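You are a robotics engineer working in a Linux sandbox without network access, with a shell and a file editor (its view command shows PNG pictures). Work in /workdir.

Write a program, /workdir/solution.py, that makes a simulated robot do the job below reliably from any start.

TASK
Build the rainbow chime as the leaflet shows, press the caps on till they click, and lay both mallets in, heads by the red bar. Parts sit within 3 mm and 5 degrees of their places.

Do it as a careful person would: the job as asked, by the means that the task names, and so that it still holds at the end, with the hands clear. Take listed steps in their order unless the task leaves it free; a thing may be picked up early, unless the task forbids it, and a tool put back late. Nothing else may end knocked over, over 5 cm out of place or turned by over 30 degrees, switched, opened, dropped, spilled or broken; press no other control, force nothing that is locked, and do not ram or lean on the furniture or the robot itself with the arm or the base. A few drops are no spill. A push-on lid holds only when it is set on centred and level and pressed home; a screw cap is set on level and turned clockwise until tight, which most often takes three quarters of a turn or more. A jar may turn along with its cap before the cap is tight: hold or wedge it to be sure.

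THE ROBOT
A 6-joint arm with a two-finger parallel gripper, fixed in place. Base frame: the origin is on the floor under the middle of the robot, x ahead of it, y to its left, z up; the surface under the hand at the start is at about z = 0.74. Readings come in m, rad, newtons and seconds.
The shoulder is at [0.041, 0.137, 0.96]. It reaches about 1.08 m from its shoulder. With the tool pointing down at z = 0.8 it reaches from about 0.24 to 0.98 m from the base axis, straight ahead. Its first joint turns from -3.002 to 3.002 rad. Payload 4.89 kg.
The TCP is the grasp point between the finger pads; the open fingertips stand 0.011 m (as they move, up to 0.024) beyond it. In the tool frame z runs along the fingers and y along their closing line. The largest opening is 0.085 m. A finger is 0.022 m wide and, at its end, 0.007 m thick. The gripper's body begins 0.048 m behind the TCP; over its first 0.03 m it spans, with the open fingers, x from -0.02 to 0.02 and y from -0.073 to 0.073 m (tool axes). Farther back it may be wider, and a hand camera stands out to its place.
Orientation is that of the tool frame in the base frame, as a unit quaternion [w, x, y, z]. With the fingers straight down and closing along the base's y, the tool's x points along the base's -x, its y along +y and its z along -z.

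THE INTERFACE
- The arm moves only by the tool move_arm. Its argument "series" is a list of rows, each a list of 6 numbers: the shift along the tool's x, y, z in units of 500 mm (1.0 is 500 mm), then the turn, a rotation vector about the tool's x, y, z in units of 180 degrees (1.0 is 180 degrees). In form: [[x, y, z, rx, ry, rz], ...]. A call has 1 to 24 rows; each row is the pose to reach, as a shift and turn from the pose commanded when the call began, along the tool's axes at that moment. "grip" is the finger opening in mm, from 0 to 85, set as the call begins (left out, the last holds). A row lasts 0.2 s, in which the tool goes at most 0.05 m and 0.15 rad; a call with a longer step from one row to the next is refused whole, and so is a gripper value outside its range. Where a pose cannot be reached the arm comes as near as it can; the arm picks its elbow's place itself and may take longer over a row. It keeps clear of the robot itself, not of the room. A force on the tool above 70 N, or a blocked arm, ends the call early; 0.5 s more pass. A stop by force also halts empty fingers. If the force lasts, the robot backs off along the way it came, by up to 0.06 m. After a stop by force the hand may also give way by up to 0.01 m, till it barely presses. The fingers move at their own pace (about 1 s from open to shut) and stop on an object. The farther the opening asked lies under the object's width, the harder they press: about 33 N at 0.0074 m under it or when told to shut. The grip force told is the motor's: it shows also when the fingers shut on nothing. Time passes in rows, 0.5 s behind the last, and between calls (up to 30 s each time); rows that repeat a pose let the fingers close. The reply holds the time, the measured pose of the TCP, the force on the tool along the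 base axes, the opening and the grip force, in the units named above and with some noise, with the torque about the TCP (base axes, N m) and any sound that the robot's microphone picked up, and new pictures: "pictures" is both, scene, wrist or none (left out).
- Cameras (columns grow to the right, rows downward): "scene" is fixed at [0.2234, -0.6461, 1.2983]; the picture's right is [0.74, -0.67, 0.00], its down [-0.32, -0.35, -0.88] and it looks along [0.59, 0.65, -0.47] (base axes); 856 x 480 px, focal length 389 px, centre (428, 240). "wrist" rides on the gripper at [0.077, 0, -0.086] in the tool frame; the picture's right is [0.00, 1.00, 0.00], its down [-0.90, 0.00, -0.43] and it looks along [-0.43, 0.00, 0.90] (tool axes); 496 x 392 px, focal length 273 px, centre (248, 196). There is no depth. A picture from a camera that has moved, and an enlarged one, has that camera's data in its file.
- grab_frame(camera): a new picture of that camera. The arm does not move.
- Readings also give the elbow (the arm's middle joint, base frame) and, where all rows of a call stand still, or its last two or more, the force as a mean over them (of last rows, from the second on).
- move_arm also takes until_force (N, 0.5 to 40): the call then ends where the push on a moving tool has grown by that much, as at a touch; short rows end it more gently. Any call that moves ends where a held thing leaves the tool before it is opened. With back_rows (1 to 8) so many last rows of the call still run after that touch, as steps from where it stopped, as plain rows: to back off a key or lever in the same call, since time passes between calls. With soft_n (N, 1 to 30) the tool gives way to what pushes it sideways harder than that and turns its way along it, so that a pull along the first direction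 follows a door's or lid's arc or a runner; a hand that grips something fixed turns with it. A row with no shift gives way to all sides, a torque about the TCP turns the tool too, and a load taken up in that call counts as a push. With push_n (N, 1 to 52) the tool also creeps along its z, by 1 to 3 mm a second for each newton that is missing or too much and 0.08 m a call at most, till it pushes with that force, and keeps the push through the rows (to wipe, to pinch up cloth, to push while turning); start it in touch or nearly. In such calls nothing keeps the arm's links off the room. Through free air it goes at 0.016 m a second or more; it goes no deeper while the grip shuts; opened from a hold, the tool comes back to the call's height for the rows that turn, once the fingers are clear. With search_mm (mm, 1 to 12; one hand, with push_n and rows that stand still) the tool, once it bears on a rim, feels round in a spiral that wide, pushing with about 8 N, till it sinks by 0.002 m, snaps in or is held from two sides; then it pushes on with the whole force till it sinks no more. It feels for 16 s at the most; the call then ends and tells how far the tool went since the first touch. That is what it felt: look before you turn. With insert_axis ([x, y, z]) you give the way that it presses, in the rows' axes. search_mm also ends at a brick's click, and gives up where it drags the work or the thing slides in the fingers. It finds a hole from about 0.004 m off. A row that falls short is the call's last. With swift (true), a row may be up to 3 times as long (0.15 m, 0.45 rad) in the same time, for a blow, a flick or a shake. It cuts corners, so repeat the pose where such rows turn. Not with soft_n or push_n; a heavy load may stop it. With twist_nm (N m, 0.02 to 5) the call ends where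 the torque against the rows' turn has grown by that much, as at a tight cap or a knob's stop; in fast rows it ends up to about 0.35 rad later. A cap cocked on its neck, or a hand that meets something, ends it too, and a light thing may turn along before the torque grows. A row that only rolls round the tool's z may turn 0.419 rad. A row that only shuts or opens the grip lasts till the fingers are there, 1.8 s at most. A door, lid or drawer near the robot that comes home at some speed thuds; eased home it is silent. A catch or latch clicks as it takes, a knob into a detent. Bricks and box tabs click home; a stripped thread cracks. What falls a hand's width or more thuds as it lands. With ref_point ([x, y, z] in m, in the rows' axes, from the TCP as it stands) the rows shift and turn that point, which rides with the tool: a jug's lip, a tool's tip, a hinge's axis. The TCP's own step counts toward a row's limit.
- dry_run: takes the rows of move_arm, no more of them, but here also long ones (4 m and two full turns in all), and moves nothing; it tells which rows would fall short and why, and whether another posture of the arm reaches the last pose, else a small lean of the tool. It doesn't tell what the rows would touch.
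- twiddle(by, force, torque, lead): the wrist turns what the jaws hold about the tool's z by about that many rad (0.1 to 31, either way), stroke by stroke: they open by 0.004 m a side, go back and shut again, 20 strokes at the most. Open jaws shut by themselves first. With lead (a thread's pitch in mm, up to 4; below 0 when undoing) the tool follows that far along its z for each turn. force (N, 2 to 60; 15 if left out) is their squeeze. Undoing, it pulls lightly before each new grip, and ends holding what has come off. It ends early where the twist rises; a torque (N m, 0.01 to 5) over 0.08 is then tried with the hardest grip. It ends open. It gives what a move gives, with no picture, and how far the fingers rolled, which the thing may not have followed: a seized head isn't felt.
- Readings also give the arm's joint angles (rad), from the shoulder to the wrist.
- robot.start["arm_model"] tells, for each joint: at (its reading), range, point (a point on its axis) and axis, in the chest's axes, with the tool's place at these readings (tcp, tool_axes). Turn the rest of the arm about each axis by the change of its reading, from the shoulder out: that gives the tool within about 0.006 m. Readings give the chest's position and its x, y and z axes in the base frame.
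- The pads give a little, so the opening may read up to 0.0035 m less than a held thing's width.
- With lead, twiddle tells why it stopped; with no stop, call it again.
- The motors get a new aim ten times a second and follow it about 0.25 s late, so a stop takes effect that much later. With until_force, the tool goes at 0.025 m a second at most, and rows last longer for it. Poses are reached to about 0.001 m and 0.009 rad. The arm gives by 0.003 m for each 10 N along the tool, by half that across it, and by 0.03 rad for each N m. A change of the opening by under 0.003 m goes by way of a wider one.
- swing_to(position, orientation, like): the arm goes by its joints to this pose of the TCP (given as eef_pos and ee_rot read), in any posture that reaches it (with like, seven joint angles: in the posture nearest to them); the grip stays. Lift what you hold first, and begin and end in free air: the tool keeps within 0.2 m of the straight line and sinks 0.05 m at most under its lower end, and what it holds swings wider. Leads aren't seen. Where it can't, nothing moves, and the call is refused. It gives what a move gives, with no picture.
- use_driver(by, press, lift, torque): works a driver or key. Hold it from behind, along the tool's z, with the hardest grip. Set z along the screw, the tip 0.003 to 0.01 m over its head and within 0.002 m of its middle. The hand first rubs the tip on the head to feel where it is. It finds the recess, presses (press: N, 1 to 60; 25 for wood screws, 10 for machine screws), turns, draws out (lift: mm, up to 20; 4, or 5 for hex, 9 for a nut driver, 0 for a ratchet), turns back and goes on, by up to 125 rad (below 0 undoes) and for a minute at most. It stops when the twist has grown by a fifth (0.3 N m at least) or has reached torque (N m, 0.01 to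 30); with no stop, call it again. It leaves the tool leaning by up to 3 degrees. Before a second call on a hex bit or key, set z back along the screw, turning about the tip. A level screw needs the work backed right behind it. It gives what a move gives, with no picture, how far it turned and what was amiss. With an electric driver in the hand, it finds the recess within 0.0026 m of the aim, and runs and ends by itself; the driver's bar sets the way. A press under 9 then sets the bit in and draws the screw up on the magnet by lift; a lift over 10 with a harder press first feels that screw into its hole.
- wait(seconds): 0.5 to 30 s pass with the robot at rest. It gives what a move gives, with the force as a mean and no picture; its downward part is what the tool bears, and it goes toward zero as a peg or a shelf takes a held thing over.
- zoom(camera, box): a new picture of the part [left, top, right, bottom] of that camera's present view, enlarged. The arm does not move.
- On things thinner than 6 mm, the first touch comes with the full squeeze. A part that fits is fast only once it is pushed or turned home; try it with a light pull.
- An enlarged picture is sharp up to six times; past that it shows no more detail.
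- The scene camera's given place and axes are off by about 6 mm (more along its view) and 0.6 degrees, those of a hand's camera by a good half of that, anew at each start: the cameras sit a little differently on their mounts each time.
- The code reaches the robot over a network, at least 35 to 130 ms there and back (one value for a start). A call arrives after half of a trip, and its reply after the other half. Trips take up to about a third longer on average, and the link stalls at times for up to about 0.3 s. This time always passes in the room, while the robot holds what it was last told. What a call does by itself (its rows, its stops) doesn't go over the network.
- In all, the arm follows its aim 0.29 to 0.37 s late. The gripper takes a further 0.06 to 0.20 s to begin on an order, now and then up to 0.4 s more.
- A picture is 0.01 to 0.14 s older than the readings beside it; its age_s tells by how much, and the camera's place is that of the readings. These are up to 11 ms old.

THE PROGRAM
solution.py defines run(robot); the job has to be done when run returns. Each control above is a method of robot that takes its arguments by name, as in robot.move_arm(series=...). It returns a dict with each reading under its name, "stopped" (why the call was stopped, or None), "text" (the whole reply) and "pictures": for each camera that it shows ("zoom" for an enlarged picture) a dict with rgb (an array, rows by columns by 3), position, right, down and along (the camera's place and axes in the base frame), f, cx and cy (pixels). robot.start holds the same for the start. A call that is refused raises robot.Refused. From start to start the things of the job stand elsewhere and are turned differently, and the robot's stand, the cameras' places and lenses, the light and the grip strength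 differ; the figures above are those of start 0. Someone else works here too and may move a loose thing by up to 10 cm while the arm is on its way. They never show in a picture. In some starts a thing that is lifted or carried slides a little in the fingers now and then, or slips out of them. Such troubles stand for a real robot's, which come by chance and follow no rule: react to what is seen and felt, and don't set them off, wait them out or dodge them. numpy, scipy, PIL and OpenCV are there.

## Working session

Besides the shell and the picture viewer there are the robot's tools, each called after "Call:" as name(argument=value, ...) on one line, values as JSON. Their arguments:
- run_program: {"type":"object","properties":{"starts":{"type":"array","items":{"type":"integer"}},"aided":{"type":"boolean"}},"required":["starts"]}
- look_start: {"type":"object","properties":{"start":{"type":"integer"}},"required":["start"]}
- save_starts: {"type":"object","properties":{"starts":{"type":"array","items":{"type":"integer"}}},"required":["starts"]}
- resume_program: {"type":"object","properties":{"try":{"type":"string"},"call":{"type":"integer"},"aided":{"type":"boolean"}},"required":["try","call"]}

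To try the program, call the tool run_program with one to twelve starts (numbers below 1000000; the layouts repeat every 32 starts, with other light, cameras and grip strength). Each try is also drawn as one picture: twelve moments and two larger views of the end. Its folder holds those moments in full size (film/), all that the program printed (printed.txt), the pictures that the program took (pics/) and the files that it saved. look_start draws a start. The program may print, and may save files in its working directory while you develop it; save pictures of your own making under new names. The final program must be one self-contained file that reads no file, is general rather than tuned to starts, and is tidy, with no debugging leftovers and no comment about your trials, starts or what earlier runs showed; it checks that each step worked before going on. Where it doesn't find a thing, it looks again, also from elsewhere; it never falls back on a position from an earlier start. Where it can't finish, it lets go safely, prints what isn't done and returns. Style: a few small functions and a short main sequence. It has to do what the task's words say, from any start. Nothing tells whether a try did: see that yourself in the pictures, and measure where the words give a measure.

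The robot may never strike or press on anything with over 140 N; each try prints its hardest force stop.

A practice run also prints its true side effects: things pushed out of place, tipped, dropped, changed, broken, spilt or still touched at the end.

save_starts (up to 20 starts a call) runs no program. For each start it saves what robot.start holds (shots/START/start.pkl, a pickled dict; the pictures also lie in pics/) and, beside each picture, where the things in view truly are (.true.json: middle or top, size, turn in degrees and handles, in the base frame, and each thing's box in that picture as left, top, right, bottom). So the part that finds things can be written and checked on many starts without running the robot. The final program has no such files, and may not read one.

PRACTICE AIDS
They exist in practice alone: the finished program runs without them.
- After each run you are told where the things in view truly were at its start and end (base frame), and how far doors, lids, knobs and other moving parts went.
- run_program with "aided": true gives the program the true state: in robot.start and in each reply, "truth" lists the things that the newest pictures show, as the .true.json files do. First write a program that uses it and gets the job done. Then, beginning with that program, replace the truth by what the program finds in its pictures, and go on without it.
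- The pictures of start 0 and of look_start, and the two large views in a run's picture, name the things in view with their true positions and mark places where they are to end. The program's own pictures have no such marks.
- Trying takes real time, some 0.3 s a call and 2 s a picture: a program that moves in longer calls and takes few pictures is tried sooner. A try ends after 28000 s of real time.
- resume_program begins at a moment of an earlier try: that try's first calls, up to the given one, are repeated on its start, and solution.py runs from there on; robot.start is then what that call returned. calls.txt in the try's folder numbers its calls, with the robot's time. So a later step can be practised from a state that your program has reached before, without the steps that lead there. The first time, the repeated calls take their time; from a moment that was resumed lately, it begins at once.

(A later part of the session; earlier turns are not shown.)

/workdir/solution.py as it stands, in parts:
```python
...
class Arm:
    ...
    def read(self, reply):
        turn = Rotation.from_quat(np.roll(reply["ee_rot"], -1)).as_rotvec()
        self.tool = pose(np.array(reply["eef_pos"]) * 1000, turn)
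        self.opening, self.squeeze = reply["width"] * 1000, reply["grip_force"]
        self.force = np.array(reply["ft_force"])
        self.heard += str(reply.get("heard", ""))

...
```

```bash
cd /workdir; md5sum solution.py; wc -l solution.py; ls; python -c "import ast;ast.parse(open('solution.py').read());print('ok')"
```

```text
153de13e56166a09aa4bd61819871c6a  solution.py
1382 solution.py
dev
pics
runs
shots
solution.py
src
start0
tmp
ok
```

Call:
run_program(starts=[22,23,24,25,26])

```text
start 22: the program ran to its end; ended at 973 s after 725 calls; force stops 0; side effects: none; picture: runs/036_start22/film.png
truly, at the start (base frame, m): chime base middle [0.62, -0.383, 0.769], turned 39.0 degrees; cork strip middle [0.416, -0.488, 0.754], turned -41.0 degrees; cork strip middle [0.385, -0.523, 0.754], turned -41.0 degrees; red chime bar middle [0.838, -0.234, 0.754], turned -135.0 degrees; orange chime bar middle [0.732, -0.128, 0.754], turned -135.0 degrees; yellow chime bar middle [0.908, -0.305, 0.754], turned -135.0 degrees; green chime bar middle [0.768, -0.163, 0.754], turned -135.0 degrees; teal chime bar middle [0.697, -0.092, 0.754], turned -135.0 degrees; blue chime bar middle [0.873, -0.27, 0.754], turned -135.0 degrees; purple chime bar middle [0.803, -0.199, 0.754], turned -135.0 degrees; mallet cradle middle [0.299, -0.652, 0.754], turned -21.0 degrees; mallet cradle middle [0.242, -0.537, 0.754], turned 49.0 degrees; chime mallet middle [0.497, -0.194, 0.764], turned -131.0 degrees; chime mallet middle [0.524, -0.218, 0.764], turned -131.0 degrees; pin cap middle [0.466, -0.703, 0.747], turned -159.0 degrees; pin cap middle [0.41, -0.751, 0.747], turned 76.0 degrees
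truly, at the end (base frame, m): chime base middle [0.619, -0.382, 0.769], turned 39.0 degrees; cork strip middle [0.574, -0.325, 0.776], turned 36.0 degrees; cork strip middle [0.615, -0.377, 0.776], turned 41.0 degrees; red chime bar middle [0.496, -0.43, 0.784], turned 129.0 degrees; orange chime bar middle [0.529, -0.404, 0.784], turned 129.0 degrees; yellow chime bar middle [0.561, -0.378, 0.784], turned 129.0 degrees; green chime bar middle [0.594, -0.351, 0.784], turned 129.0 degrees; teal chime bar middle [0.627, -0.324, 0.784], turned 129.0 degrees; blue chime bar middle [0.66, -0.299, 0.784], turned 129.0 degrees; purple chime bar middle [0.693, -0.272, 0.784], turned 129.0 degrees; mallet cradle middle [0.716, -0.399, 0.764], turned 39.0 degrees; mallet cradle middle [0.615, -0.481, 0.764], turned 39.0 degrees; chime mallet middle [0.649, -0.432, 0.774], turned 39.0 degrees; chime mallet middle [0.671, -0.457, 0.774], turned 39.0 degrees; pin cap middle [0.539, -0.35, 0.797], turned -139.0 degrees; pin cap middle [0.506, -0.375, 0.797], turned 101.0 degrees

start 23: the program ran to its end; ended at 990 s after 751 calls; force stops 0; side effects: none; picture: runs/036_start23/film.png
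truly, at the start (base frame, m): chime base middle [0.802, 0.012, 0.769], turned -84.0 degrees; cork strip middle [0.717, -0.196, 0.754], turned 1.0 degrees; cork strip middle [0.717, -0.243, 0.754], turned 1.0 degrees; red chime bar middle [0.799, 0.307, 0.754], turned -100.0 degrees; orange chime bar middle [0.652, 0.333, 0.754], turned -100.0 degrees; yellow chime bar middle [0.898, 0.289, 0.754], turned -100.0 degrees; green chime bar middle [0.701, 0.324, 0.754], turned -100.0 degrees; teal chime bar middle [0.602, 0.341, 0.754], turned -100.0 degrees; blue chime bar middle [0.849, 0.298, 0.754], turned -100.0 degrees; purple chime bar middle [0.75, 0.315, 0.754], turned -100.0 degrees; mallet cradle middle [0.66, -0.463, 0.754], turned 86.0 degrees; mallet cradle middle [0.782, -0.478, 0.754], turned 121.0 degrees; chime mallet middle [0.585, -0.032, 0.764], turned -86.0 degrees; chime mallet middle [0.621, -0.029, 0.764], turned -86.0 degrees; pin cap middle [0.896, -0.268, 0.747], turned 160.0 degrees; pin cap middle [0.977, -0.306, 0.747], turned 1.0 degrees
truly, at the end (base frame, m): chime base middle [0.803, 0.013, 0.769], turned -84.0 degrees; cork strip middle [0.875, 0.021, 0.776], turned -86.0 degrees; cork strip middle [0.809, 0.013, 0.776], turned -81.0 degrees; red chime bar middle [0.829, 0.143, 0.784], turned -174.0 degrees; orange chime bar middle [0.833, 0.1, 0.784], turned -174.0 degrees; yellow chime bar middle [0.838, 0.058, 0.784], turned -174.0 degrees; green chime bar middle [0.843, 0.017, 0.784], turned -174.0 degrees; teal chime bar middle [0.846, -0.024, 0.784], turned -174.0 degrees; blue chime bar middle [0.851, -0.066, 0.784], turned -174.0 degrees; purple chime bar middle [0.856, -0.109, 0.784], turned -174.0 degrees; mallet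 cradle middle [0.722, 0.069, 0.764], turned 97.0 degrees; mallet cradle middle [0.736, -0.061, 0.764], turned 96.0 degrees; chime mallet middle [0.745, 0.013, 0.774], turned -84.0 degrees; chime mallet middle [0.711, 0.009, 0.774], turned -84.0 degrees; pin cap middle [0.881, -0.063, 0.797], turned -177.0 degrees; pin cap middle [0.884, -0.105, 0.797], turned 33.0 degrees

start 24: the program ran to its end; ended at 1168 s after 818 calls; force stops 0; side effects: none; picture: runs/036_start24/film.png
truly, at the start (base frame, m): chime base middle [0.88, 0.13, 0.769], turned -87.0 degrees; cork strip middle [0.812, -0.067, 0.754], turned 0.0 degrees; cork strip middle [0.812, -0.114, 0.754], turned 0.0 degrees; red chime bar middle [0.844, 0.494, 0.754], turned -72.0 degrees; orange chime bar middle [0.701, 0.447, 0.754], turned -72.0 degrees; yellow chime bar middle [0.939, 0.525, 0.754], turned -72.0 degrees; green chime bar middle [0.749, 0.463, 0.754], turned -72.0 degrees; teal chime bar middle [0.654, 0.431, 0.754], turned -72.0 degrees; blue chime bar middle [0.891, 0.51, 0.754], turned -72.0 degrees; purple chime bar middle [0.796, 0.478, 0.754], turned -72.0 degrees; mallet cradle middle [0.82, -0.33, 0.754], turned 97.0 degrees; mallet cradle middle [1.05, -0.184, 0.754], turned 94.0 degrees; chime mallet middle [0.648, 0.147, 0.764], turned -99.0 degrees; chime mallet middle [0.684, 0.141, 0.764], turned -99.0 degrees; pin cap middle [0.823, -0.164, 0.747], turned -52.0 degrees; pin cap middle [1.036, -0.274, 0.747], turned 140.0 degrees
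truly, at the end (base frame, m): chime base middle [0.88, 0.13, 0.769], turned -87.0 degrees; cork strip middle [0.954, 0.133, 0.776], turned -90.0 degrees; cork strip middle [0.886, 0.13, 0.776], turned -85.0 degrees; red chime bar middle [0.914, 0.257, 0.784], turned -177.0 degrees; orange chime bar middle [0.915, 0.216, 0.784], turned -178.0 degrees; yellow chime bar middle [0.918, 0.173, 0.784], turned -178.0 degrees; green chime bar middle [0.92, 0.132, 0.784], turned -177.0 degrees; teal chime bar middle [0.922, 0.09, 0.784], turned 3.0 degrees; blue chime bar middle [0.924, 0.047, 0.784], turned -177.0 degrees; purple chime bar middle [0.925, 0.006, 0.784], turned -177.0 degrees; mallet cradle middle [0.803, 0.192, 0.764], turned 93.0 degrees; mallet cradle middle [0.809, 0.062, 0.764], turned 93.0 degrees; chime mallet middle [0.822, 0.135, 0.774], turned -87.0 degrees; chime mallet middle [0.789, 0.133, 0.774], turned -87.0 degrees; pin cap middle [0.953, 0.175, 0.797], turned -1.0 degrees; pin cap middle [0.953, 0.007, 0.797], turned 143.0 degrees

start 25: the program ran to its end; ended at 972 s after 737 calls; force stops 0; side effects: none; picture: runs/036_start25/film.png
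truly, at the start (base frame, m): chime base middle [0.763, 0.176, 0.769], turned -86.0 degrees; cork strip middle [0.71, -0.063, 0.754], turned 0.0 degrees; cork strip middle [0.71, -0.11, 0.754], turned 0.0 degrees; red chime bar middle [0.787, 0.427, 0.754], turned -92.0 degrees; orange chime bar middle [0.637, 0.433, 0.754], turned -92.0 degrees; yellow chime bar middle [0.887, 0.424, 0.754], turned -92.0 degrees; green chime bar middle [0.687, 0.431, 0.754], turned -92.0 degrees; teal chime bar middle [0.587, 0.435, 0.754], turned -92.0 degrees; blue chime bar middle [0.837, 0.426, 0.754], turned -92.0 degrees; purple chime bar middle [0.737, 0.429, 0.754], turned -92.0 degrees; mallet cradle middle [0.635, -0.283, 0.754], turned 171.0 degrees; mallet cradle middle [0.892, -0.054, 0.754], turned -147.0 degrees; chime mallet middle [0.546, 0.118, 0.764], turned -99.0 degrees; chime mallet middle [0.582, 0.113, 0.764], turned -99.0 degrees; pin cap middle [0.905, -0.146, 0.747], turned 107.0 degrees; pin cap middle [0.866, -0.334, 0.747], turned 133.0 degrees
truly, at the end (base frame, m): chime base middle [0.763, 0.176, 0.769], turned -86.0 degrees; cork strip middle [0.836, 0.181, 0.776], turned 91.0 degrees; cork strip middle [0.769, 0.176, 0.776], turned -84.0 degrees; red chime bar middle [0.795, 0.305, 0.784], turned -176.0 degrees; orange chime bar middle [0.797, 0.263, 0.784], turned -176.0 degrees; yellow chime bar middle [0.801, 0.22, 0.784], turned -176.0 degrees; green chime bar middle [0.802, 0.179, 0.784], turned -176.0 degrees; teal chime bar middle [0.806, 0.138, 0.784], turned -176.0 degrees; blue chime bar middle [0.808, 0.096, 0.784], turned -176.0 degrees; purple chime bar middle [0.81, 0.054, 0.784], turned -176.0 degrees; mallet cradle middle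 [0.685, 0.237, 0.764], turned -86.0 degrees; mallet cradle middle [0.693, 0.107, 0.764], turned -86.0 degrees; chime mallet middle [0.705, 0.179, 0.774], turned -87.0 degrees; chime mallet middle [0.671, 0.178, 0.774], turned -86.0 degrees; pin cap middle [0.838, 0.097, 0.797], turned 126.0 degrees; pin cap middle [0.839, 0.055, 0.797], turned 153.0 degrees

start 26: the program ran to its end; ended at 1032 s after 757 calls; force stops 0; side effects: none; picture: runs/036_start26/film.png
truly, at the start (base frame, m): chime base middle [0.815, 0.023, 0.769], turned -87.0 degrees; cork strip middle [0.771, -0.182, 0.754], turned 5.0 degrees; cork strip middle [0.775, -0.228, 0.754], turned 5.0 degrees; red chime bar middle [0.815, 0.272, 0.754], turned -88.0 degrees; orange chime bar middle [0.666, 0.267, 0.754], turned -88.0 degrees; yellow chime bar middle [0.915, 0.276, 0.754], turned -88.0 degrees; green chime bar middle [0.716, 0.268, 0.754], turned -88.0 degrees; teal chime bar middle [0.616, 0.265, 0.754], turned -88.0 degrees; blue chime bar middle [0.865, 0.274, 0.754], turned -88.0 degrees; purple chime bar middle [0.766, 0.27, 0.754], turned -88.0 degrees; mallet cradle middle [0.651, -0.43, 0.754], turned 60.0 degrees; mallet cradle middle [0.619, -0.303, 0.754], turned -30.0 degrees; chime mallet middle [0.602, -0.029, 0.764], turned -78.0 degrees; chime mallet middle [0.638, -0.021, 0.764], turned -78.0 degrees; pin cap middle [0.974, -0.268, 0.747], turned -65.0 degrees; pin cap middle [0.905, -0.364, 0.747], turned -19.0 degrees
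truly, at the end (base frame, m): chime base middle [0.815, 0.023, 0.769], turned -87.0 degrees; cork strip middle [0.888, 0.026, 0.776], turned -90.0 degrees; cork strip middle [0.821, 0.023, 0.776], turned -85.0 degrees; red chime bar middle [0.849, 0.15, 0.784], turned -177.0 degrees; orange chime bar middle [0.85, 0.108, 0.784], turned -177.0 degrees; yellow chime bar middle [0.853, 0.066, 0.784], turned -177.0 degrees; green chime bar middle [0.854, 0.024, 0.784], turned -178.0 degrees; teal chime bar middle [0.857, -0.018, 0.784], turned -178.0 degrees; blue chime bar middle [0.859, -0.059, 0.784], turned -177.0 degrees; purple chime bar middle [0.861, -0.101, 0.784], turned -177.0 degrees; mallet cradle middle [0.744, -0.046, 0.764], turned 93.0 degrees; mallet cradle middle [0.738, 0.084, 0.764], turned -87.0 degrees; chime mallet middle [0.757, 0.027, 0.774], turned -87.0 degrees; chime mallet middle [0.725, 0.025, 0.774], turned -87.0 degrees; pin cap middle [0.889, -0.1, 0.797], turned -55.0 degrees; pin cap middle [0.889, -0.058, 0.797], turned 2.0 degrees
```

```bash
cd /workdir; for s in 22 23 24 25 26; do echo "== $s"; cat runs/036_start$s/printed.txt | tail -8; done; cd dev; cat ends.py; python ends.py 036
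```

```text
== 22
== 23
== 24
== 25
== 26
import sys,glob,cv2,numpy as np
ims=[]
for d in sorted(glob.glob(f'/workdir/runs/{sys.argv[1]}*')):
    fs=sorted(glob.glob(d+'/pics/*wrist*.png')+glob.glob(d+'/pics/*wrist*.jpg'))
    im=cv2.imread(fs[-1])[:300,50:446]; im=cv2.resize(im,(380,288)); cv2.putText(im,d.split('start')[1],(3,15),0,.55,(0,255,255),2); ims.append(im)
while len(ims)%4: ims.append(ims[0]*0)
cv2.imwrite('/workdir/tmp/m.png',np.vstack([np.hstack(ims[i:i+4]) for i in range(0,len(ims),4)]))
```

View /workdir/tmp/m.png

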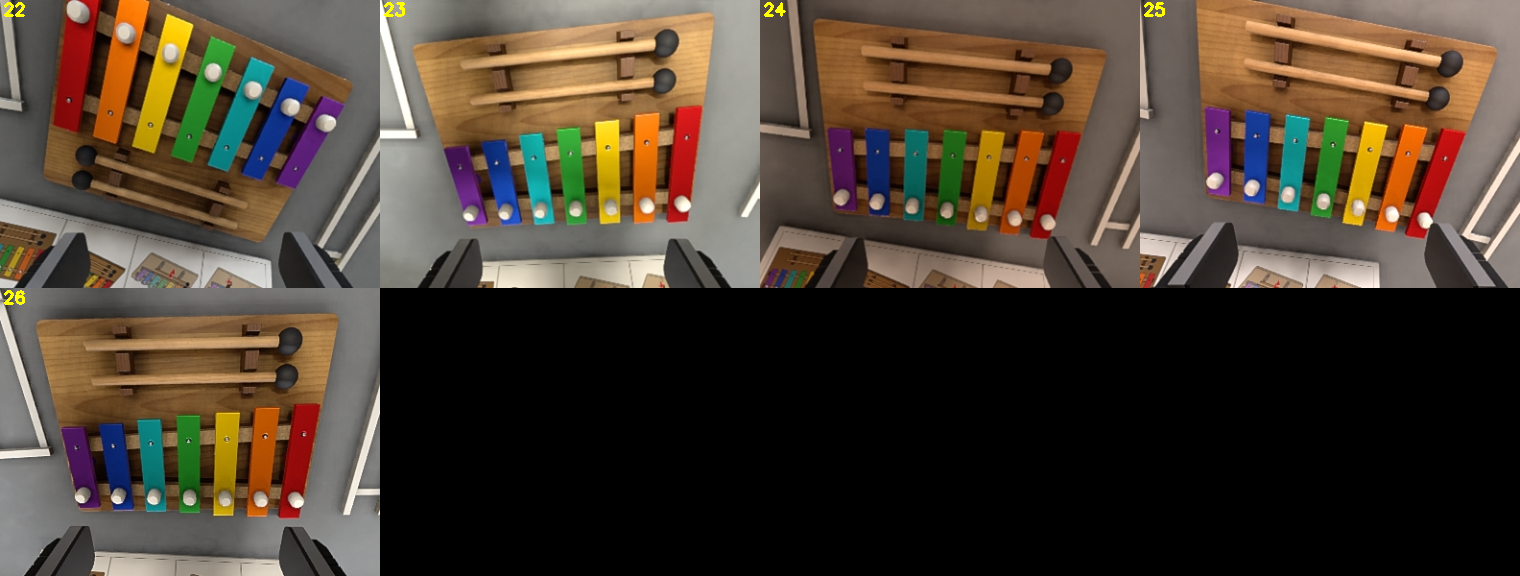

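Call:
run_program(starts=[27,28,29,30,31])

```text
start 27: the program ran to its end; ended at 980 s after 734 calls; force stops 0; side effects: none; picture: runs/037_start27/film.png
truly, at the start (base frame, m): chime base middle [0.731, 0.126, 0.769], turned -96.0 degrees; cork strip middle [0.721, -0.121, 0.754], turned 2.0 degrees; cork strip middle [0.723, -0.168, 0.754], turned 2.0 degrees; red chime bar middle [0.75, 0.424, 0.754], turned -78.0 degrees; orange chime bar middle [0.603, 0.393, 0.754], turned -78.0 degrees; yellow chime bar middle [0.848, 0.444, 0.754], turned -78.0 degrees; green chime bar middle [0.652, 0.403, 0.754], turned -78.0 degrees; teal chime bar middle [0.554, 0.383, 0.754], turned -78.0 degrees; blue chime bar middle [0.799, 0.434, 0.754], turned -78.0 degrees; purple chime bar middle [0.701, 0.414, 0.754], turned -78.0 degrees; mallet cradle middle [0.621, -0.27, 0.754], turned -177.0 degrees; mallet cradle middle [0.566, -0.284, 0.754], turned 29.0 degrees; chime mallet middle [0.513, 0.135, 0.764], turned -90.0 degrees; chime mallet middle [0.55, 0.135, 0.764], turned -90.0 degrees; pin cap middle [0.744, -0.282, 0.747], turned 80.0 degrees; pin cap middle [0.823, -0.306, 0.747], turned -28.0 degrees
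truly, at the end (base frame, m): chime base middle [0.731, 0.126, 0.769], turned -96.0 degrees; cork strip middle [0.804, 0.118, 0.776], turned 81.0 degrees; cork strip middle [0.737, 0.126, 0.776], turned 86.0 degrees; red chime bar middle [0.784, 0.247, 0.784], turned 174.0 degrees; orange chime bar middle [0.78, 0.205, 0.784], turned 173.0 degrees; yellow chime bar middle [0.776, 0.163, 0.784], turned 173.0 degrees; green chime bar middle [0.771, 0.121, 0.784], turned 173.0 degrees; teal chime bar middle [0.766, 0.08, 0.784], turned 173.0 degrees; blue chime bar middle [0.761, 0.038, 0.784], turned 173.0 degrees; purple chime bar middle [0.756, -0.004, 0.784], turned 174.0 degrees; mallet cradle middle [0.651, 0.069, 0.764], turned -96.0 degrees; mallet cradle middle [0.665, 0.199, 0.764], turned 84.0 degrees; chime mallet middle [0.675, 0.139, 0.774], turned -96.0 degrees; chime mallet middle [0.642, 0.144, 0.774], turned -96.0 degrees; pin cap middle [0.804, 0.118, 0.797], turned 101.0 degrees; pin cap middle [0.791, 0.035, 0.797], turned -9.0 degrees

start 28: the program ran to its end; ended at 997 s after 719 calls; force stops 0; side effects: none; picture: runs/037_start28/film.png
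truly, at the start (base frame, m): chime base middle [0.581, -0.41, 0.769], turned -133.0 degrees; cork strip middle [0.385, -0.514, 0.754], turned -53.0 degrees; cork strip middle [0.348, -0.542, 0.754], turned -53.0 degrees; red chime bar middle [0.832, -0.265, 0.754], turned -139.0 degrees; orange chime bar middle [0.734, -0.151, 0.754], turned -139.0 degrees; yellow chime bar middle [0.897, -0.34, 0.754], turned -139.0 degrees; green chime bar middle [0.766, -0.189, 0.754], turned -139.0 degrees; teal chime bar middle [0.701, -0.113, 0.754], turned -139.0 degrees; blue chime bar middle [0.864, -0.302, 0.754], turned -139.0 degrees; purple chime bar middle [0.799, -0.227, 0.754], turned -139.0 degrees; mallet cradle middle [0.093, -0.571, 0.754], turned -151.0 degrees; mallet cradle middle [0.252, -0.366, 0.754], turned 89.0 degrees; chime mallet middle [0.49, -0.163, 0.764], turned -128.0 degrees; chime mallet middle [0.519, -0.185, 0.764], turned -128.0 degrees; pin cap middle [0.498, -0.675, 0.747], turned 43.0 degrees; pin cap middle [0.233, -0.754, 0.747], turned -28.0 degrees
truly, at the end (base frame, m): chime base middle [0.581, -0.41, 0.769], turned -133.0 degrees; cork strip middle [0.634, -0.461, 0.776], turned -136.0 degrees; cork strip middle [0.586, -0.415, 0.776], turned -131.0 degrees; red chime bar middle [0.697, -0.345, 0.784], turned 137.0 degrees; orange chime bar middle [0.668, -0.377, 0.784], turned 137.0 degrees; yellow chime bar middle [0.638, -0.407, 0.784], turned 137.0 degrees; green chime bar middle [0.609, -0.437, 0.784], turned 137.0 degrees; teal chime bar middle [0.582, -0.468, 0.784], turned 137.0 degrees; blue chime bar middle [0.553, -0.498, 0.784], turned 137.0 degrees; purple chime bar middle [0.524, -0.529, 0.784], turned 137.0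 degrees; mallet cradle middle [0.482, -0.406, 0.764], turned -133.0 degrees; mallet cradle middle [0.572, -0.312, 0.764], turned 47.0 degrees; chime mallet middle [0.544, -0.367, 0.774], turned -133.0 degrees; chime mallet middle [0.52, -0.343, 0.774], turned -133.0 degrees; pin cap middle [0.574, -0.519, 0.797], turned 56.0 degrees; pin cap middle [0.604, -0.49, 0.797], turned 1.0 degrees

start 29: the program ran to its end; ended at 1045 s after 718 calls; force stops 0; side effects: none; picture: runs/037_start29/film.png
truly, at the start (base frame, m): chime base middle [0.829, 0.091, 0.769], turned -99.0 degrees; cork strip middle [0.762, -0.117, 0.754], turned 0.0 degrees; cork strip middle [0.762, -0.164, 0.754], turned 0.0 degrees; red chime bar middle [0.821, 0.417, 0.754], turned -74.0 degrees; orange chime bar middle [0.677, 0.376, 0.754], turned -74.0 degrees; yellow chime bar middle [0.918, 0.445, 0.754], turned -74.0 degrees; green chime bar middle [0.725, 0.39, 0.754], turned -74.0 degrees; teal chime bar middle [0.629, 0.362, 0.754], turned -74.0 degrees; blue chime bar middle [0.869, 0.431, 0.754], turned -74.0 degrees; purple chime bar middle [0.773, 0.403, 0.754], turned -74.0 degrees; mallet cradle middle [0.73, -0.292, 0.754], turned -17.0 degrees; mallet cradle middle [0.637, -0.28, 0.754], turned 135.0 degrees; chime mallet middle [0.583, 0.111, 0.764], turned -93.0 degrees; chime mallet middle [0.619, 0.109, 0.764], turned -93.0 degrees; mallet rest middle [0.601, 0.102, 0.754], turned -93.0 degrees
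truly, at the end (base frame, m): chime base middle [0.829, 0.091, 0.769], turned -99.0 degrees; cork strip middle [0.901, 0.08, 0.776], turned 79.0 degrees; cork strip middle [0.836, 0.091, 0.776], turned 84.0 degrees; red chime bar middle [0.888, 0.21, 0.784], turned 171.0 degrees; orange chime bar middle [0.881, 0.168, 0.784], turned 171.0 degrees; yellow chime bar middle [0.874, 0.126, 0.784], turned 171.0 degrees; green chime bar middle [0.869, 0.085, 0.784], turned 171.0 degrees; teal chime bar middle [0.862, 0.044, 0.784], turned 171.0 degrees; blue chime bar middle [0.856, 0.002, 0.784], turned 171.0 degrees; purple chime bar middle [0.85, -0.04, 0.784], turned 171.0 degrees; mallet cradle middle [0.746, 0.038, 0.764], turned 81.0 degrees; mallet cradle middle [0.767, 0.167, 0.764], turned 81.0 degrees; chime mallet middle [0.773, 0.107, 0.774], turned -99.0 degrees; chime mallet middle [0.74, 0.111, 0.774], turned -99.0 degrees; pin cap middle [0.894, 0.038, 0.797], turned 40.0 degrees; pin cap middle [0.877, -0.044, 0.797], turned 0.0 degrees

start 30: the program ran to its end; ended at 988 s after 705 calls; force stops 0; side effects: none; picture: runs/037_start30/film.png
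truly, at the start (base frame, m): chime base middle [0.823, 0.169, 0.769], turned 81.0 degrees; cork strip middle [0.732, -0.062, 0.754], turned -9.0 degrees; cork strip middle [0.724, -0.108, 0.754], turned -9.0 degrees; red chime bar middle [0.788, 0.433, 0.754], turned -87.0 degrees; orange chime bar middle [0.638, 0.426, 0.754], turned -87.0 degrees; yellow chime bar middle [0.887, 0.438, 0.754], turned -87.0 degrees; green chime bar middle [0.688, 0.428, 0.754], turned -87.0 degrees; teal chime bar middle [0.588, 0.424, 0.754], turned -87.0 degrees; blue chime bar middle [0.838, 0.436, 0.754], turned -87.0 degrees; purple chime bar middle [0.738, 0.431, 0.754], turned -87.0 degrees; mallet cradle middle [0.703, -0.28, 0.754], turned -7.0 degrees; mallet cradle middle [1.044, -0.278, 0.754], turned -128.0 degrees; chime mallet middle [0.587, 0.19, 0.764], turned -85.0 degrees; chime mallet middle [0.624, 0.193, 0.764], turned -85.0 degrees; pin cap middle [0.944, -0.086, 0.747], turned 113.0 degrees; pin cap middle [0.777, -0.25, 0.747], turned -66.0 degrees
truly, at the end (base frame, m): chime base middle [0.823, 0.169, 0.769], turned 81.0 degrees; cork strip middle [0.816, 0.17, 0.776], turned 83.0 degrees; cork strip middle [0.75, 0.18, 0.776], turned 78.0 degrees; red chime bar middle [0.763, 0.051, 0.784], turned 171.0 degrees; orange chime bar middle [0.769, 0.093, 0.784], turned 171.0 degrees; yellow chime bar middle [0.776, 0.133, 0.784], turned 171.0 degrees; green chime bar middle [0.783, 0.175, 0.784], turned 171.0 degrees; teal chime bar middle [0.79, 0.217, 0.784], turned 171.0 degrees; blue chime bar middle [0.796, 0.258, 0.784], turned 171.0 degrees; purple chime bar middle [0.803, 0.3, 0.784], turned 171.0 degrees; mallet cradle middle [0.886,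 0.093, 0.764], turned 81.0 degrees; mallet cradle middle [0.906, 0.221, 0.764], turned 81.0 degrees; chime mallet middle [0.877, 0.152, 0.774], turned 81.0 degrees; chime mallet middle [0.911, 0.148, 0.774], turned 81.0 degrees; pin cap middle [0.742, 0.139, 0.797], turned 77.0 degrees; pin cap middle [0.725, 0.057, 0.797], turned 156.0 degrees

start 31: the program ran to its end; ended at 1045 s after 733 calls; force stops 0; side effects: none; picture: runs/037_start31/film.png
truly, at the start (base frame, m): chime base middle [0.726, 0.013, 0.769], turned -103.0 degrees; cork strip middle [0.641, -0.22, 0.754], turned 3.0 degrees; cork strip middle [0.643, -0.267, 0.754], turned 3.0 degrees; red chime bar middle [0.8, 0.302, 0.754], turned -96.0 degrees; orange chime bar middle [0.651, 0.319, 0.754], turned -96.0 degrees; yellow chime bar middle [0.899, 0.292, 0.754], turned -96.0 degrees; green chime bar middle [0.7, 0.313, 0.754], turned -96.0 degrees; teal chime bar middle [0.601, 0.324, 0.754], turned -96.0 degrees; blue chime bar middle [0.85, 0.297, 0.754], turned -96.0 degrees; purple chime bar middle [0.75, 0.308, 0.754], turned -96.0 degrees; mallet cradle middle [0.501, -0.384, 0.754], turned 176.0 degrees; mallet cradle middle [0.575, -0.346, 0.754], turned -28.0 degrees; chime mallet middle [0.497, -0.071, 0.764], turned -88.0 degrees; chime mallet middle [0.533, -0.069, 0.764], turned -88.0 degrees; pin cap middle [0.708, -0.321, 0.747], turned 50.0 degrees; pin cap middle [0.707, -0.376, 0.747], turned -59.0 degrees
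truly, at the end (base frame, m): chime base middle [0.726, 0.013, 0.769], turned -103.0 degrees; cork strip middle [0.797, -0.003, 0.776], turned 75.0 degrees; cork strip middle [0.732, 0.012, 0.776], turned -101.0 degrees; red chime bar middle [0.793, 0.126, 0.784], turned 167.0 degrees; orange chime bar middle [0.784, 0.086, 0.784], turned 167.0 degrees; yellow chime bar middle [0.774, 0.045, 0.784], turned 167.0 degrees; green chime bar middle [0.765, 0.004, 0.784], turned 167.0 degrees; teal chime bar middle [0.755, -0.037, 0.784], turned 167.0 degrees; blue chime bar middle [0.746, -0.078, 0.784], turned 167.0 degrees; purple chime bar middle [0.737, -0.119, 0.784], turned 167.0 degrees; mallet cradle middle [0.668, 0.093, 0.764], turned -103.0 degrees; mallet cradle middle [0.639, -0.033, 0.764], turned 77.0 degrees; chime mallet middle [0.673, 0.034, 0.774], turned -103.0 degrees; chime mallet middle [0.639, 0.041, 0.774], turned -103.0 degrees; pin cap middle [0.786, -0.044, 0.797], turned 83.0 degrees; pin cap middle [0.775, -0.084, 0.797], turned -138.0 degrees
```

```bash
cd /workdir; md5sum solution.py; for s in 27 28 29 30 31; do echo "== $s"; cat runs/037_start$s/printed.txt | tail -8; done; cd dev; cat slips.py; python ends.py 037; ls ../runs/037_start27; head -20 ../runs/037_start27/calls.txt
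```

```text
153de13e56166a09aa4bd61819871c6a  solution.py
== 27
== 28
== 29
== 30
== 31
import pickle,sys,glob,numpy as np
out=[]
for d in sorted(glob.glob('/workdir/runs/0*/log.pkl')):
    if d.split('/')[-2][:3]<sys.argv[1]: continue
    try: L=pickle.load(open(d,'rb'))[0]
    except Exception: continue
    held=False; n=s=0; w=0
    for c in L:
        if 'width' not in c: continue
        h=c['grip_force']>5 and c['width']>.0025
        g=c['args'].get('grip')
        if h and not held: n+=1
        if held and not h and g is None: s+=1
        held=h
    out.append(f"{d.split('/')[-2].replace('start','')}:{s}/{n}")
print(' '.join(out))
calls.txt
film
film.png
pics
printed.txt
solution.py
1 4.2 s move_arm
2 4.3 s grab_frame
3 6.6 s move_arm
4 6.6 s grab_frame
5 8.9 s move_arm
6 9.0 s grab_frame
7 10.8 s move_arm
8 10.9 s grab_frame
9 13.3 s move_arm
10 13.4 s grab_frame
11 16.1 s move_arm
12 16.2 s grab_frame
13 17.6 s move_arm
14 17.7 s grab_frame
15 19.8 s move_arm
16 19.8 s grab_frame
17 22.7 s move_arm
18 22.7 s grab_frame
19 24.8 s move_arm
20 24.9 s grab_frame
```

View /workdir/tmp/m.png

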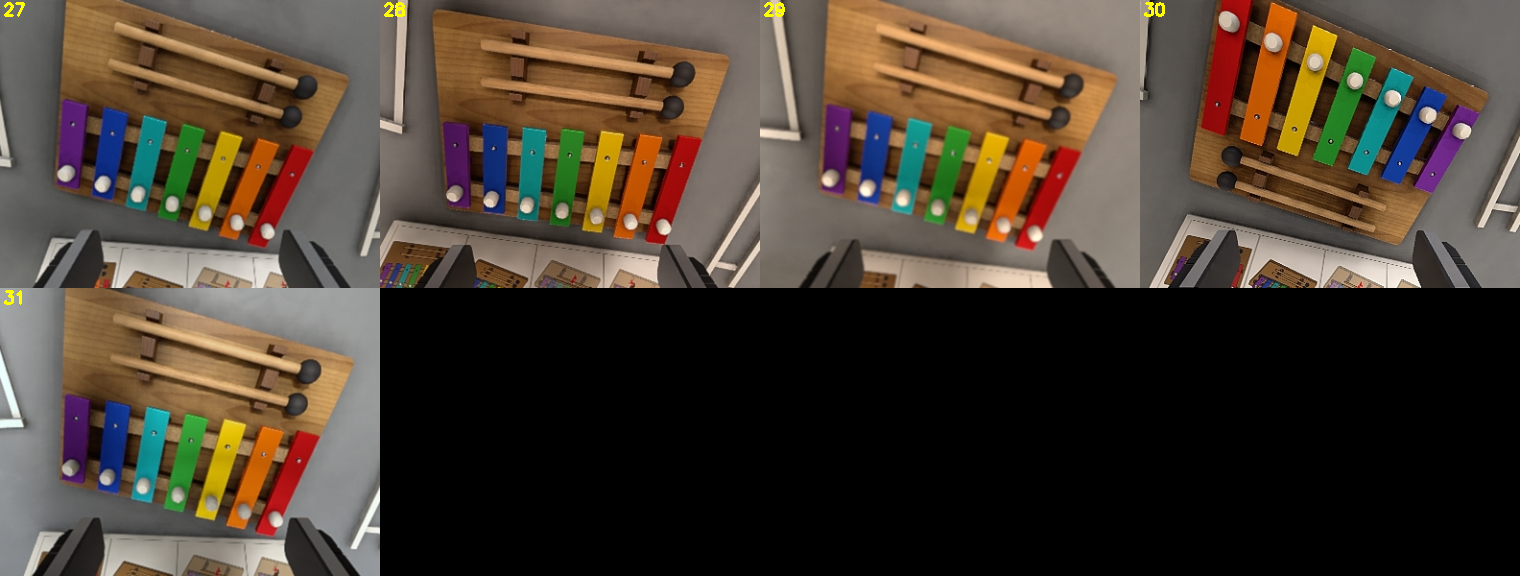

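```bash
cd /workdir; cat src/b_kit.py | head -150
```

```text
# ---------------------------------------------------------------- the kit and the hand

def box(xs, ys, zs):
    return np.array(list(itertools.product(xs, ys, zs)), float)


def circle(x, y, z, radius, count=32):
    angle = np.linspace(0, 2 * np.pi, count, endpoint=False)
    return np.c_[x + radius * np.cos(angle), y + radius * np.sin(angle), np.full(count, z)]


def lathe(*rings):
    """A round solid about z, from (z, radius) pairs."""
    return np.vstack([circle(0, 0, z, radius) for z, radius in rings])


def pin_offset(note):
    return 33.6 - 1.8333 * note


def rolls(*angles):
    return [spin(X, angle) for angle in angles]


def both_ways(turns):
    return [spin(Z, angle) @ turn for angle in (0, 180) for turn in turns]


@dataclass(eq=False)
class Shape:
    """A kind of thing, about its middle: x runs along it and z is up."""
    name: str
    solids: list                                 # convex pieces, each a set of corners
    colours: list                                # (hue, saturation, value), each the four corners of a ramp
    marks: list = field(default_factory=list)    # outlines on its upper and lower faces
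    rests: list = field(default_factory=list)    # turns in which it may come to lie, upright first
    turns: list = field(default_factory=list)    # turns in which it fills its place just as well
    jaws: list = field(default_factory=list)     # lines along which the fingers may close on it
    twins: list = field(default_factory=list)    # shifts after which it looks much the same
    stand: float = 0                             # its usual height over the table
    grip: float = 0                              # where along x it is held
    dip: float = 0                               # how far under its middle the fingertips reach at most
    entry: float = 0                             # how far it sinks from the first touch to its seat
    sure: float = .4                             # the least support at which it counts as recognised

    @cached_property
    def corners(self):
        return np.vstack(self.solids)

    @cached_property
    def size(self):
        return np.ptp(self.corners, axis=0)

    def at(self, frame):
        return [apply(frame, solid) for solid in self.solids]


@dataclass(eq=False)
class Place:
    """Where a thing belongs, in the base's frame."""
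    shape: Shape
    frame: np.ndarray


def bar(note, colour, hue, spread, palest=.2):
    half, low, high = 60.5 - 3.333 * note, hue - spread, hue + spread
    paint = ((low - 6, low, high, high + 6), (palest, palest + .25, 2, 3), (.2, .4, 8, 9))
    return Shape(colour + " bar", [box((-half, half), (-12.45, 12.45), (-3.85, 3.85))], [paint],
                 [circle(side * pin_offset(note), 0, 4, 2.9) for side in (-1, 1)],
                 rolls(0, 90, -90), both_ways(rolls(0)), [Y, Z], stand=10, dip=5.5, entry=17)


def rectangle(xs, ys, z):
    return box(xs, ys, [z])[[0, 1, 3, 2]]


NOTES = range(-3, 4)
ANY_HUE = (-99, -98, 400, 401)
PALE_WOOD = ((20, 26, 40, 46), (.15, .3, .55, .7), (.4, .8, 8, 9))
DARK_WOOD = ((2, 10, 26, 31), (.2, .35, 2, 3), (.05, .15, 1.1, 1.4))
COLOURED = (ANY_HUE, (.25, .4, 2, 3), (.1, .2, 8, 9))
WHITE = (ANY_HUE, (-2, -1, .25, .4), (.7, 1.9, 8, 9))
SHADED_WHITE = (ANY_HUE, (-2, -1, .3, .42), (.2, .35, 8, 9))
PAPER = (ANY_HUE, (-2, -1, .3, .45), (1.1, 1.35, 8, 9))
BLACK = (ANY_HUE, (-2, -1, .25, .4), (-2, -1, .5, .7))
GREY = (ANY_HUE, (-2, -1, .17, .27), (-2, -1, 1.25, 1.5))
TEETH = [((-11.1, 11.1), (-8.5, 8.5)), ((23, 31.8), (25.5, 31.8)), ((-31.8, -23), (-31.8, -25.5))]

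BARS = [bar(note, *paint) for note, paint in zip(NOTES, [
    ("red", 0, 9), ("orange", 27, 8, .58), ("yellow", 52, 8), ("green", 120, 25),
    ("teal", 181, 14), ("blue", 223, 14), ("purple", 282, 20)])]
STRIP = Shape("cork strip", [box((-139.9, 139.9), (-8, 8), (-4, 4))], [PALE_WOOD],
              [circle(42 * note, 0, 4, 2.5) for note in NOTES],
              rolls(0, 90, -90), both_ways(rolls(0, -4, 4)), [Y, Z], [pose(42 * X), pose(-42 * X)],
              stand=10, dip=3.5, entry=25)
CAP = Shape("cap", [lathe((-7.45, 6.85), (-6.8, 7.5), (4.45, 7.5), (7.45, 5))], [WHITE],
            [circle(0, 0, 7.45, 5), circle(0, 0, -7.45, 3.4), circle(0, 0, -6.45, 2.4)],
            rolls(0, 180) + [spin(Z, angle) @ spin(Y, tip) for angle in range(0, 360, 45) for tip in (45, 90, 130)],
            [spin(Z, angle) for angle in range(0, 360, 15)],
            [*circle(0, 0, 0, 1, 24)[:12], *circle(0, 0, 0, 1, 24)[1:12, [2, 0, 1]]], dip=5.7, entry=7.5, sure=.54)
CRADLE = Shape("cradle", [box((-31.8, 31.8), (-6.8, 6.8), (-13.75, 5.1))]
               + [np.vstack([box(foot, (-6.8, 6.8), [5.1]), box(top, (-6.8, 6.8), [13.75])]) for foot, top in TEETH],
               [DARK_WOOD], [rectangle(top, (-6.8, 6.8), 13.75) for _, top in TEETH]
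               + [rectangle((-31.8, 31.8), (-6.8, 6.8), -13.75)],
               rolls(0, 90, -90, 180), both_ways(rolls(0)), [Y, X, Z], dip=5.5, entry=8, sure=.32)
MALLET = Shape("mallet", [apply(spin(Y, 90), lathe((-84, 5), (107.2, 5))),
                          apply(pose((-95, 0, 0)), lathe(*circle(0, 0, 0, 12.3, 24)[:13, :2]))],
               [PALE_WOOD, BLACK], [], rolls(0), rolls(*range(-30, 31, 10)), [Y],
               [pose(shift * X) for shift in (-20, -10, 10, 20)], stand=12, grip=-20, dip=10, entry=10)
BASE = Shape("base", [np.vstack([circle(u, v, z, 8.6, 24) for u, v, z in box((-146.1, 146.1), (-146.1, 66.1), [0])])],
             [COLOURED], [circle(42 * note, 0, 0, 8) for note in NOTES]
             + [rectangle((u - 7.45, u + 7.45), (-146.4, -81.6), 0) for u in (-65, 65)], stand=18)
RAIL = Shape("rail", [box((-145, 145), (-9, 9), (-7, 7))], [])
LEAFLET_FOOT = Shape("leaflet", [box((-210, 210), (-15, 15), (0, 1))], [PAPER])
LEAFLET = Shape("leaflet", [box((-220, 220), (0, 300), (0, 1))], [])
PIN = Shape("pin", [box((-2, 2), (-2, 2), (-17, 0))], [])

# Places in the base's frame: the origin is its green dot, x runs from red to purple and y to the tall pins.
ROWS = [pose((0, side * 33.6, 0), Z * side * -2.5 * DEG) for side in (1, -1)]
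FIXTURES = [Place(BASE, pose())] + [Place(RAIL, raised(row, 7)) for row in ROWS] + [
    Place(PIN, pose((42 * note, side * pin_offset(note), 35 + 4 * side))) for note in NOTES for side in (1, -1)]
STEPS = [[Place(STRIP, raised(row, 18)) for row in ROWS],
         [Place(shape, pose((42 * note, 0, 26), Z * 90 * DEG)) for note, shape in zip(NOTES, BARS)],
         [Place(CAP, pose((42 * note, pin_offset(note), 39))) for note in NOTES],
         [Place(CRADLE, pose((u, -114.1, 5.75), Z * 90 * DEG)) for u in (-65, 65)],
         [Place(MALLET, pose((-7.5, v, 16.2))) for v in (-97, -131)]]

# The rest of the hand, in the tool frame: body, camera, its bracket and the wrist.
BODY = [box((-38, 38), (-45, 45), (-150, -70)), box((58, 100), (-18, 18), (-118, -76)),
        box((0, 80), (-15, 15), (-118, -90)), box((-50, 50), (-50, 50), (-290, -150))]


def fingertip(opening):
    """How far the fingertips stand beyond the TCP."""
    return np.sqrt(57.15 ** 2 - (opening / 2 - 4.9) ** 2) - 33.4


def fingers(opening):
    """The fingers as boxes in the tool frame, from the pads back to the hand's body."""
    y, z = opening / 2, fingertip(opening)
    one = [box((-11, 11), (y, y + 7), (z - 38, z)), box((-7.5, 7.5), (y + 7, y + 15), (z - 38, z - 12)),
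           box((-13, 13), (y + 1, y + 19), (-70, z - 40)), box((-8, 8), (y + 10, min(y + 44, 73)), (-70, z - 39)),
           box((-20, 20), (8, 73), (-80, -48))]
    return one + [solid * (1, -1, 1) for solid in one]
```

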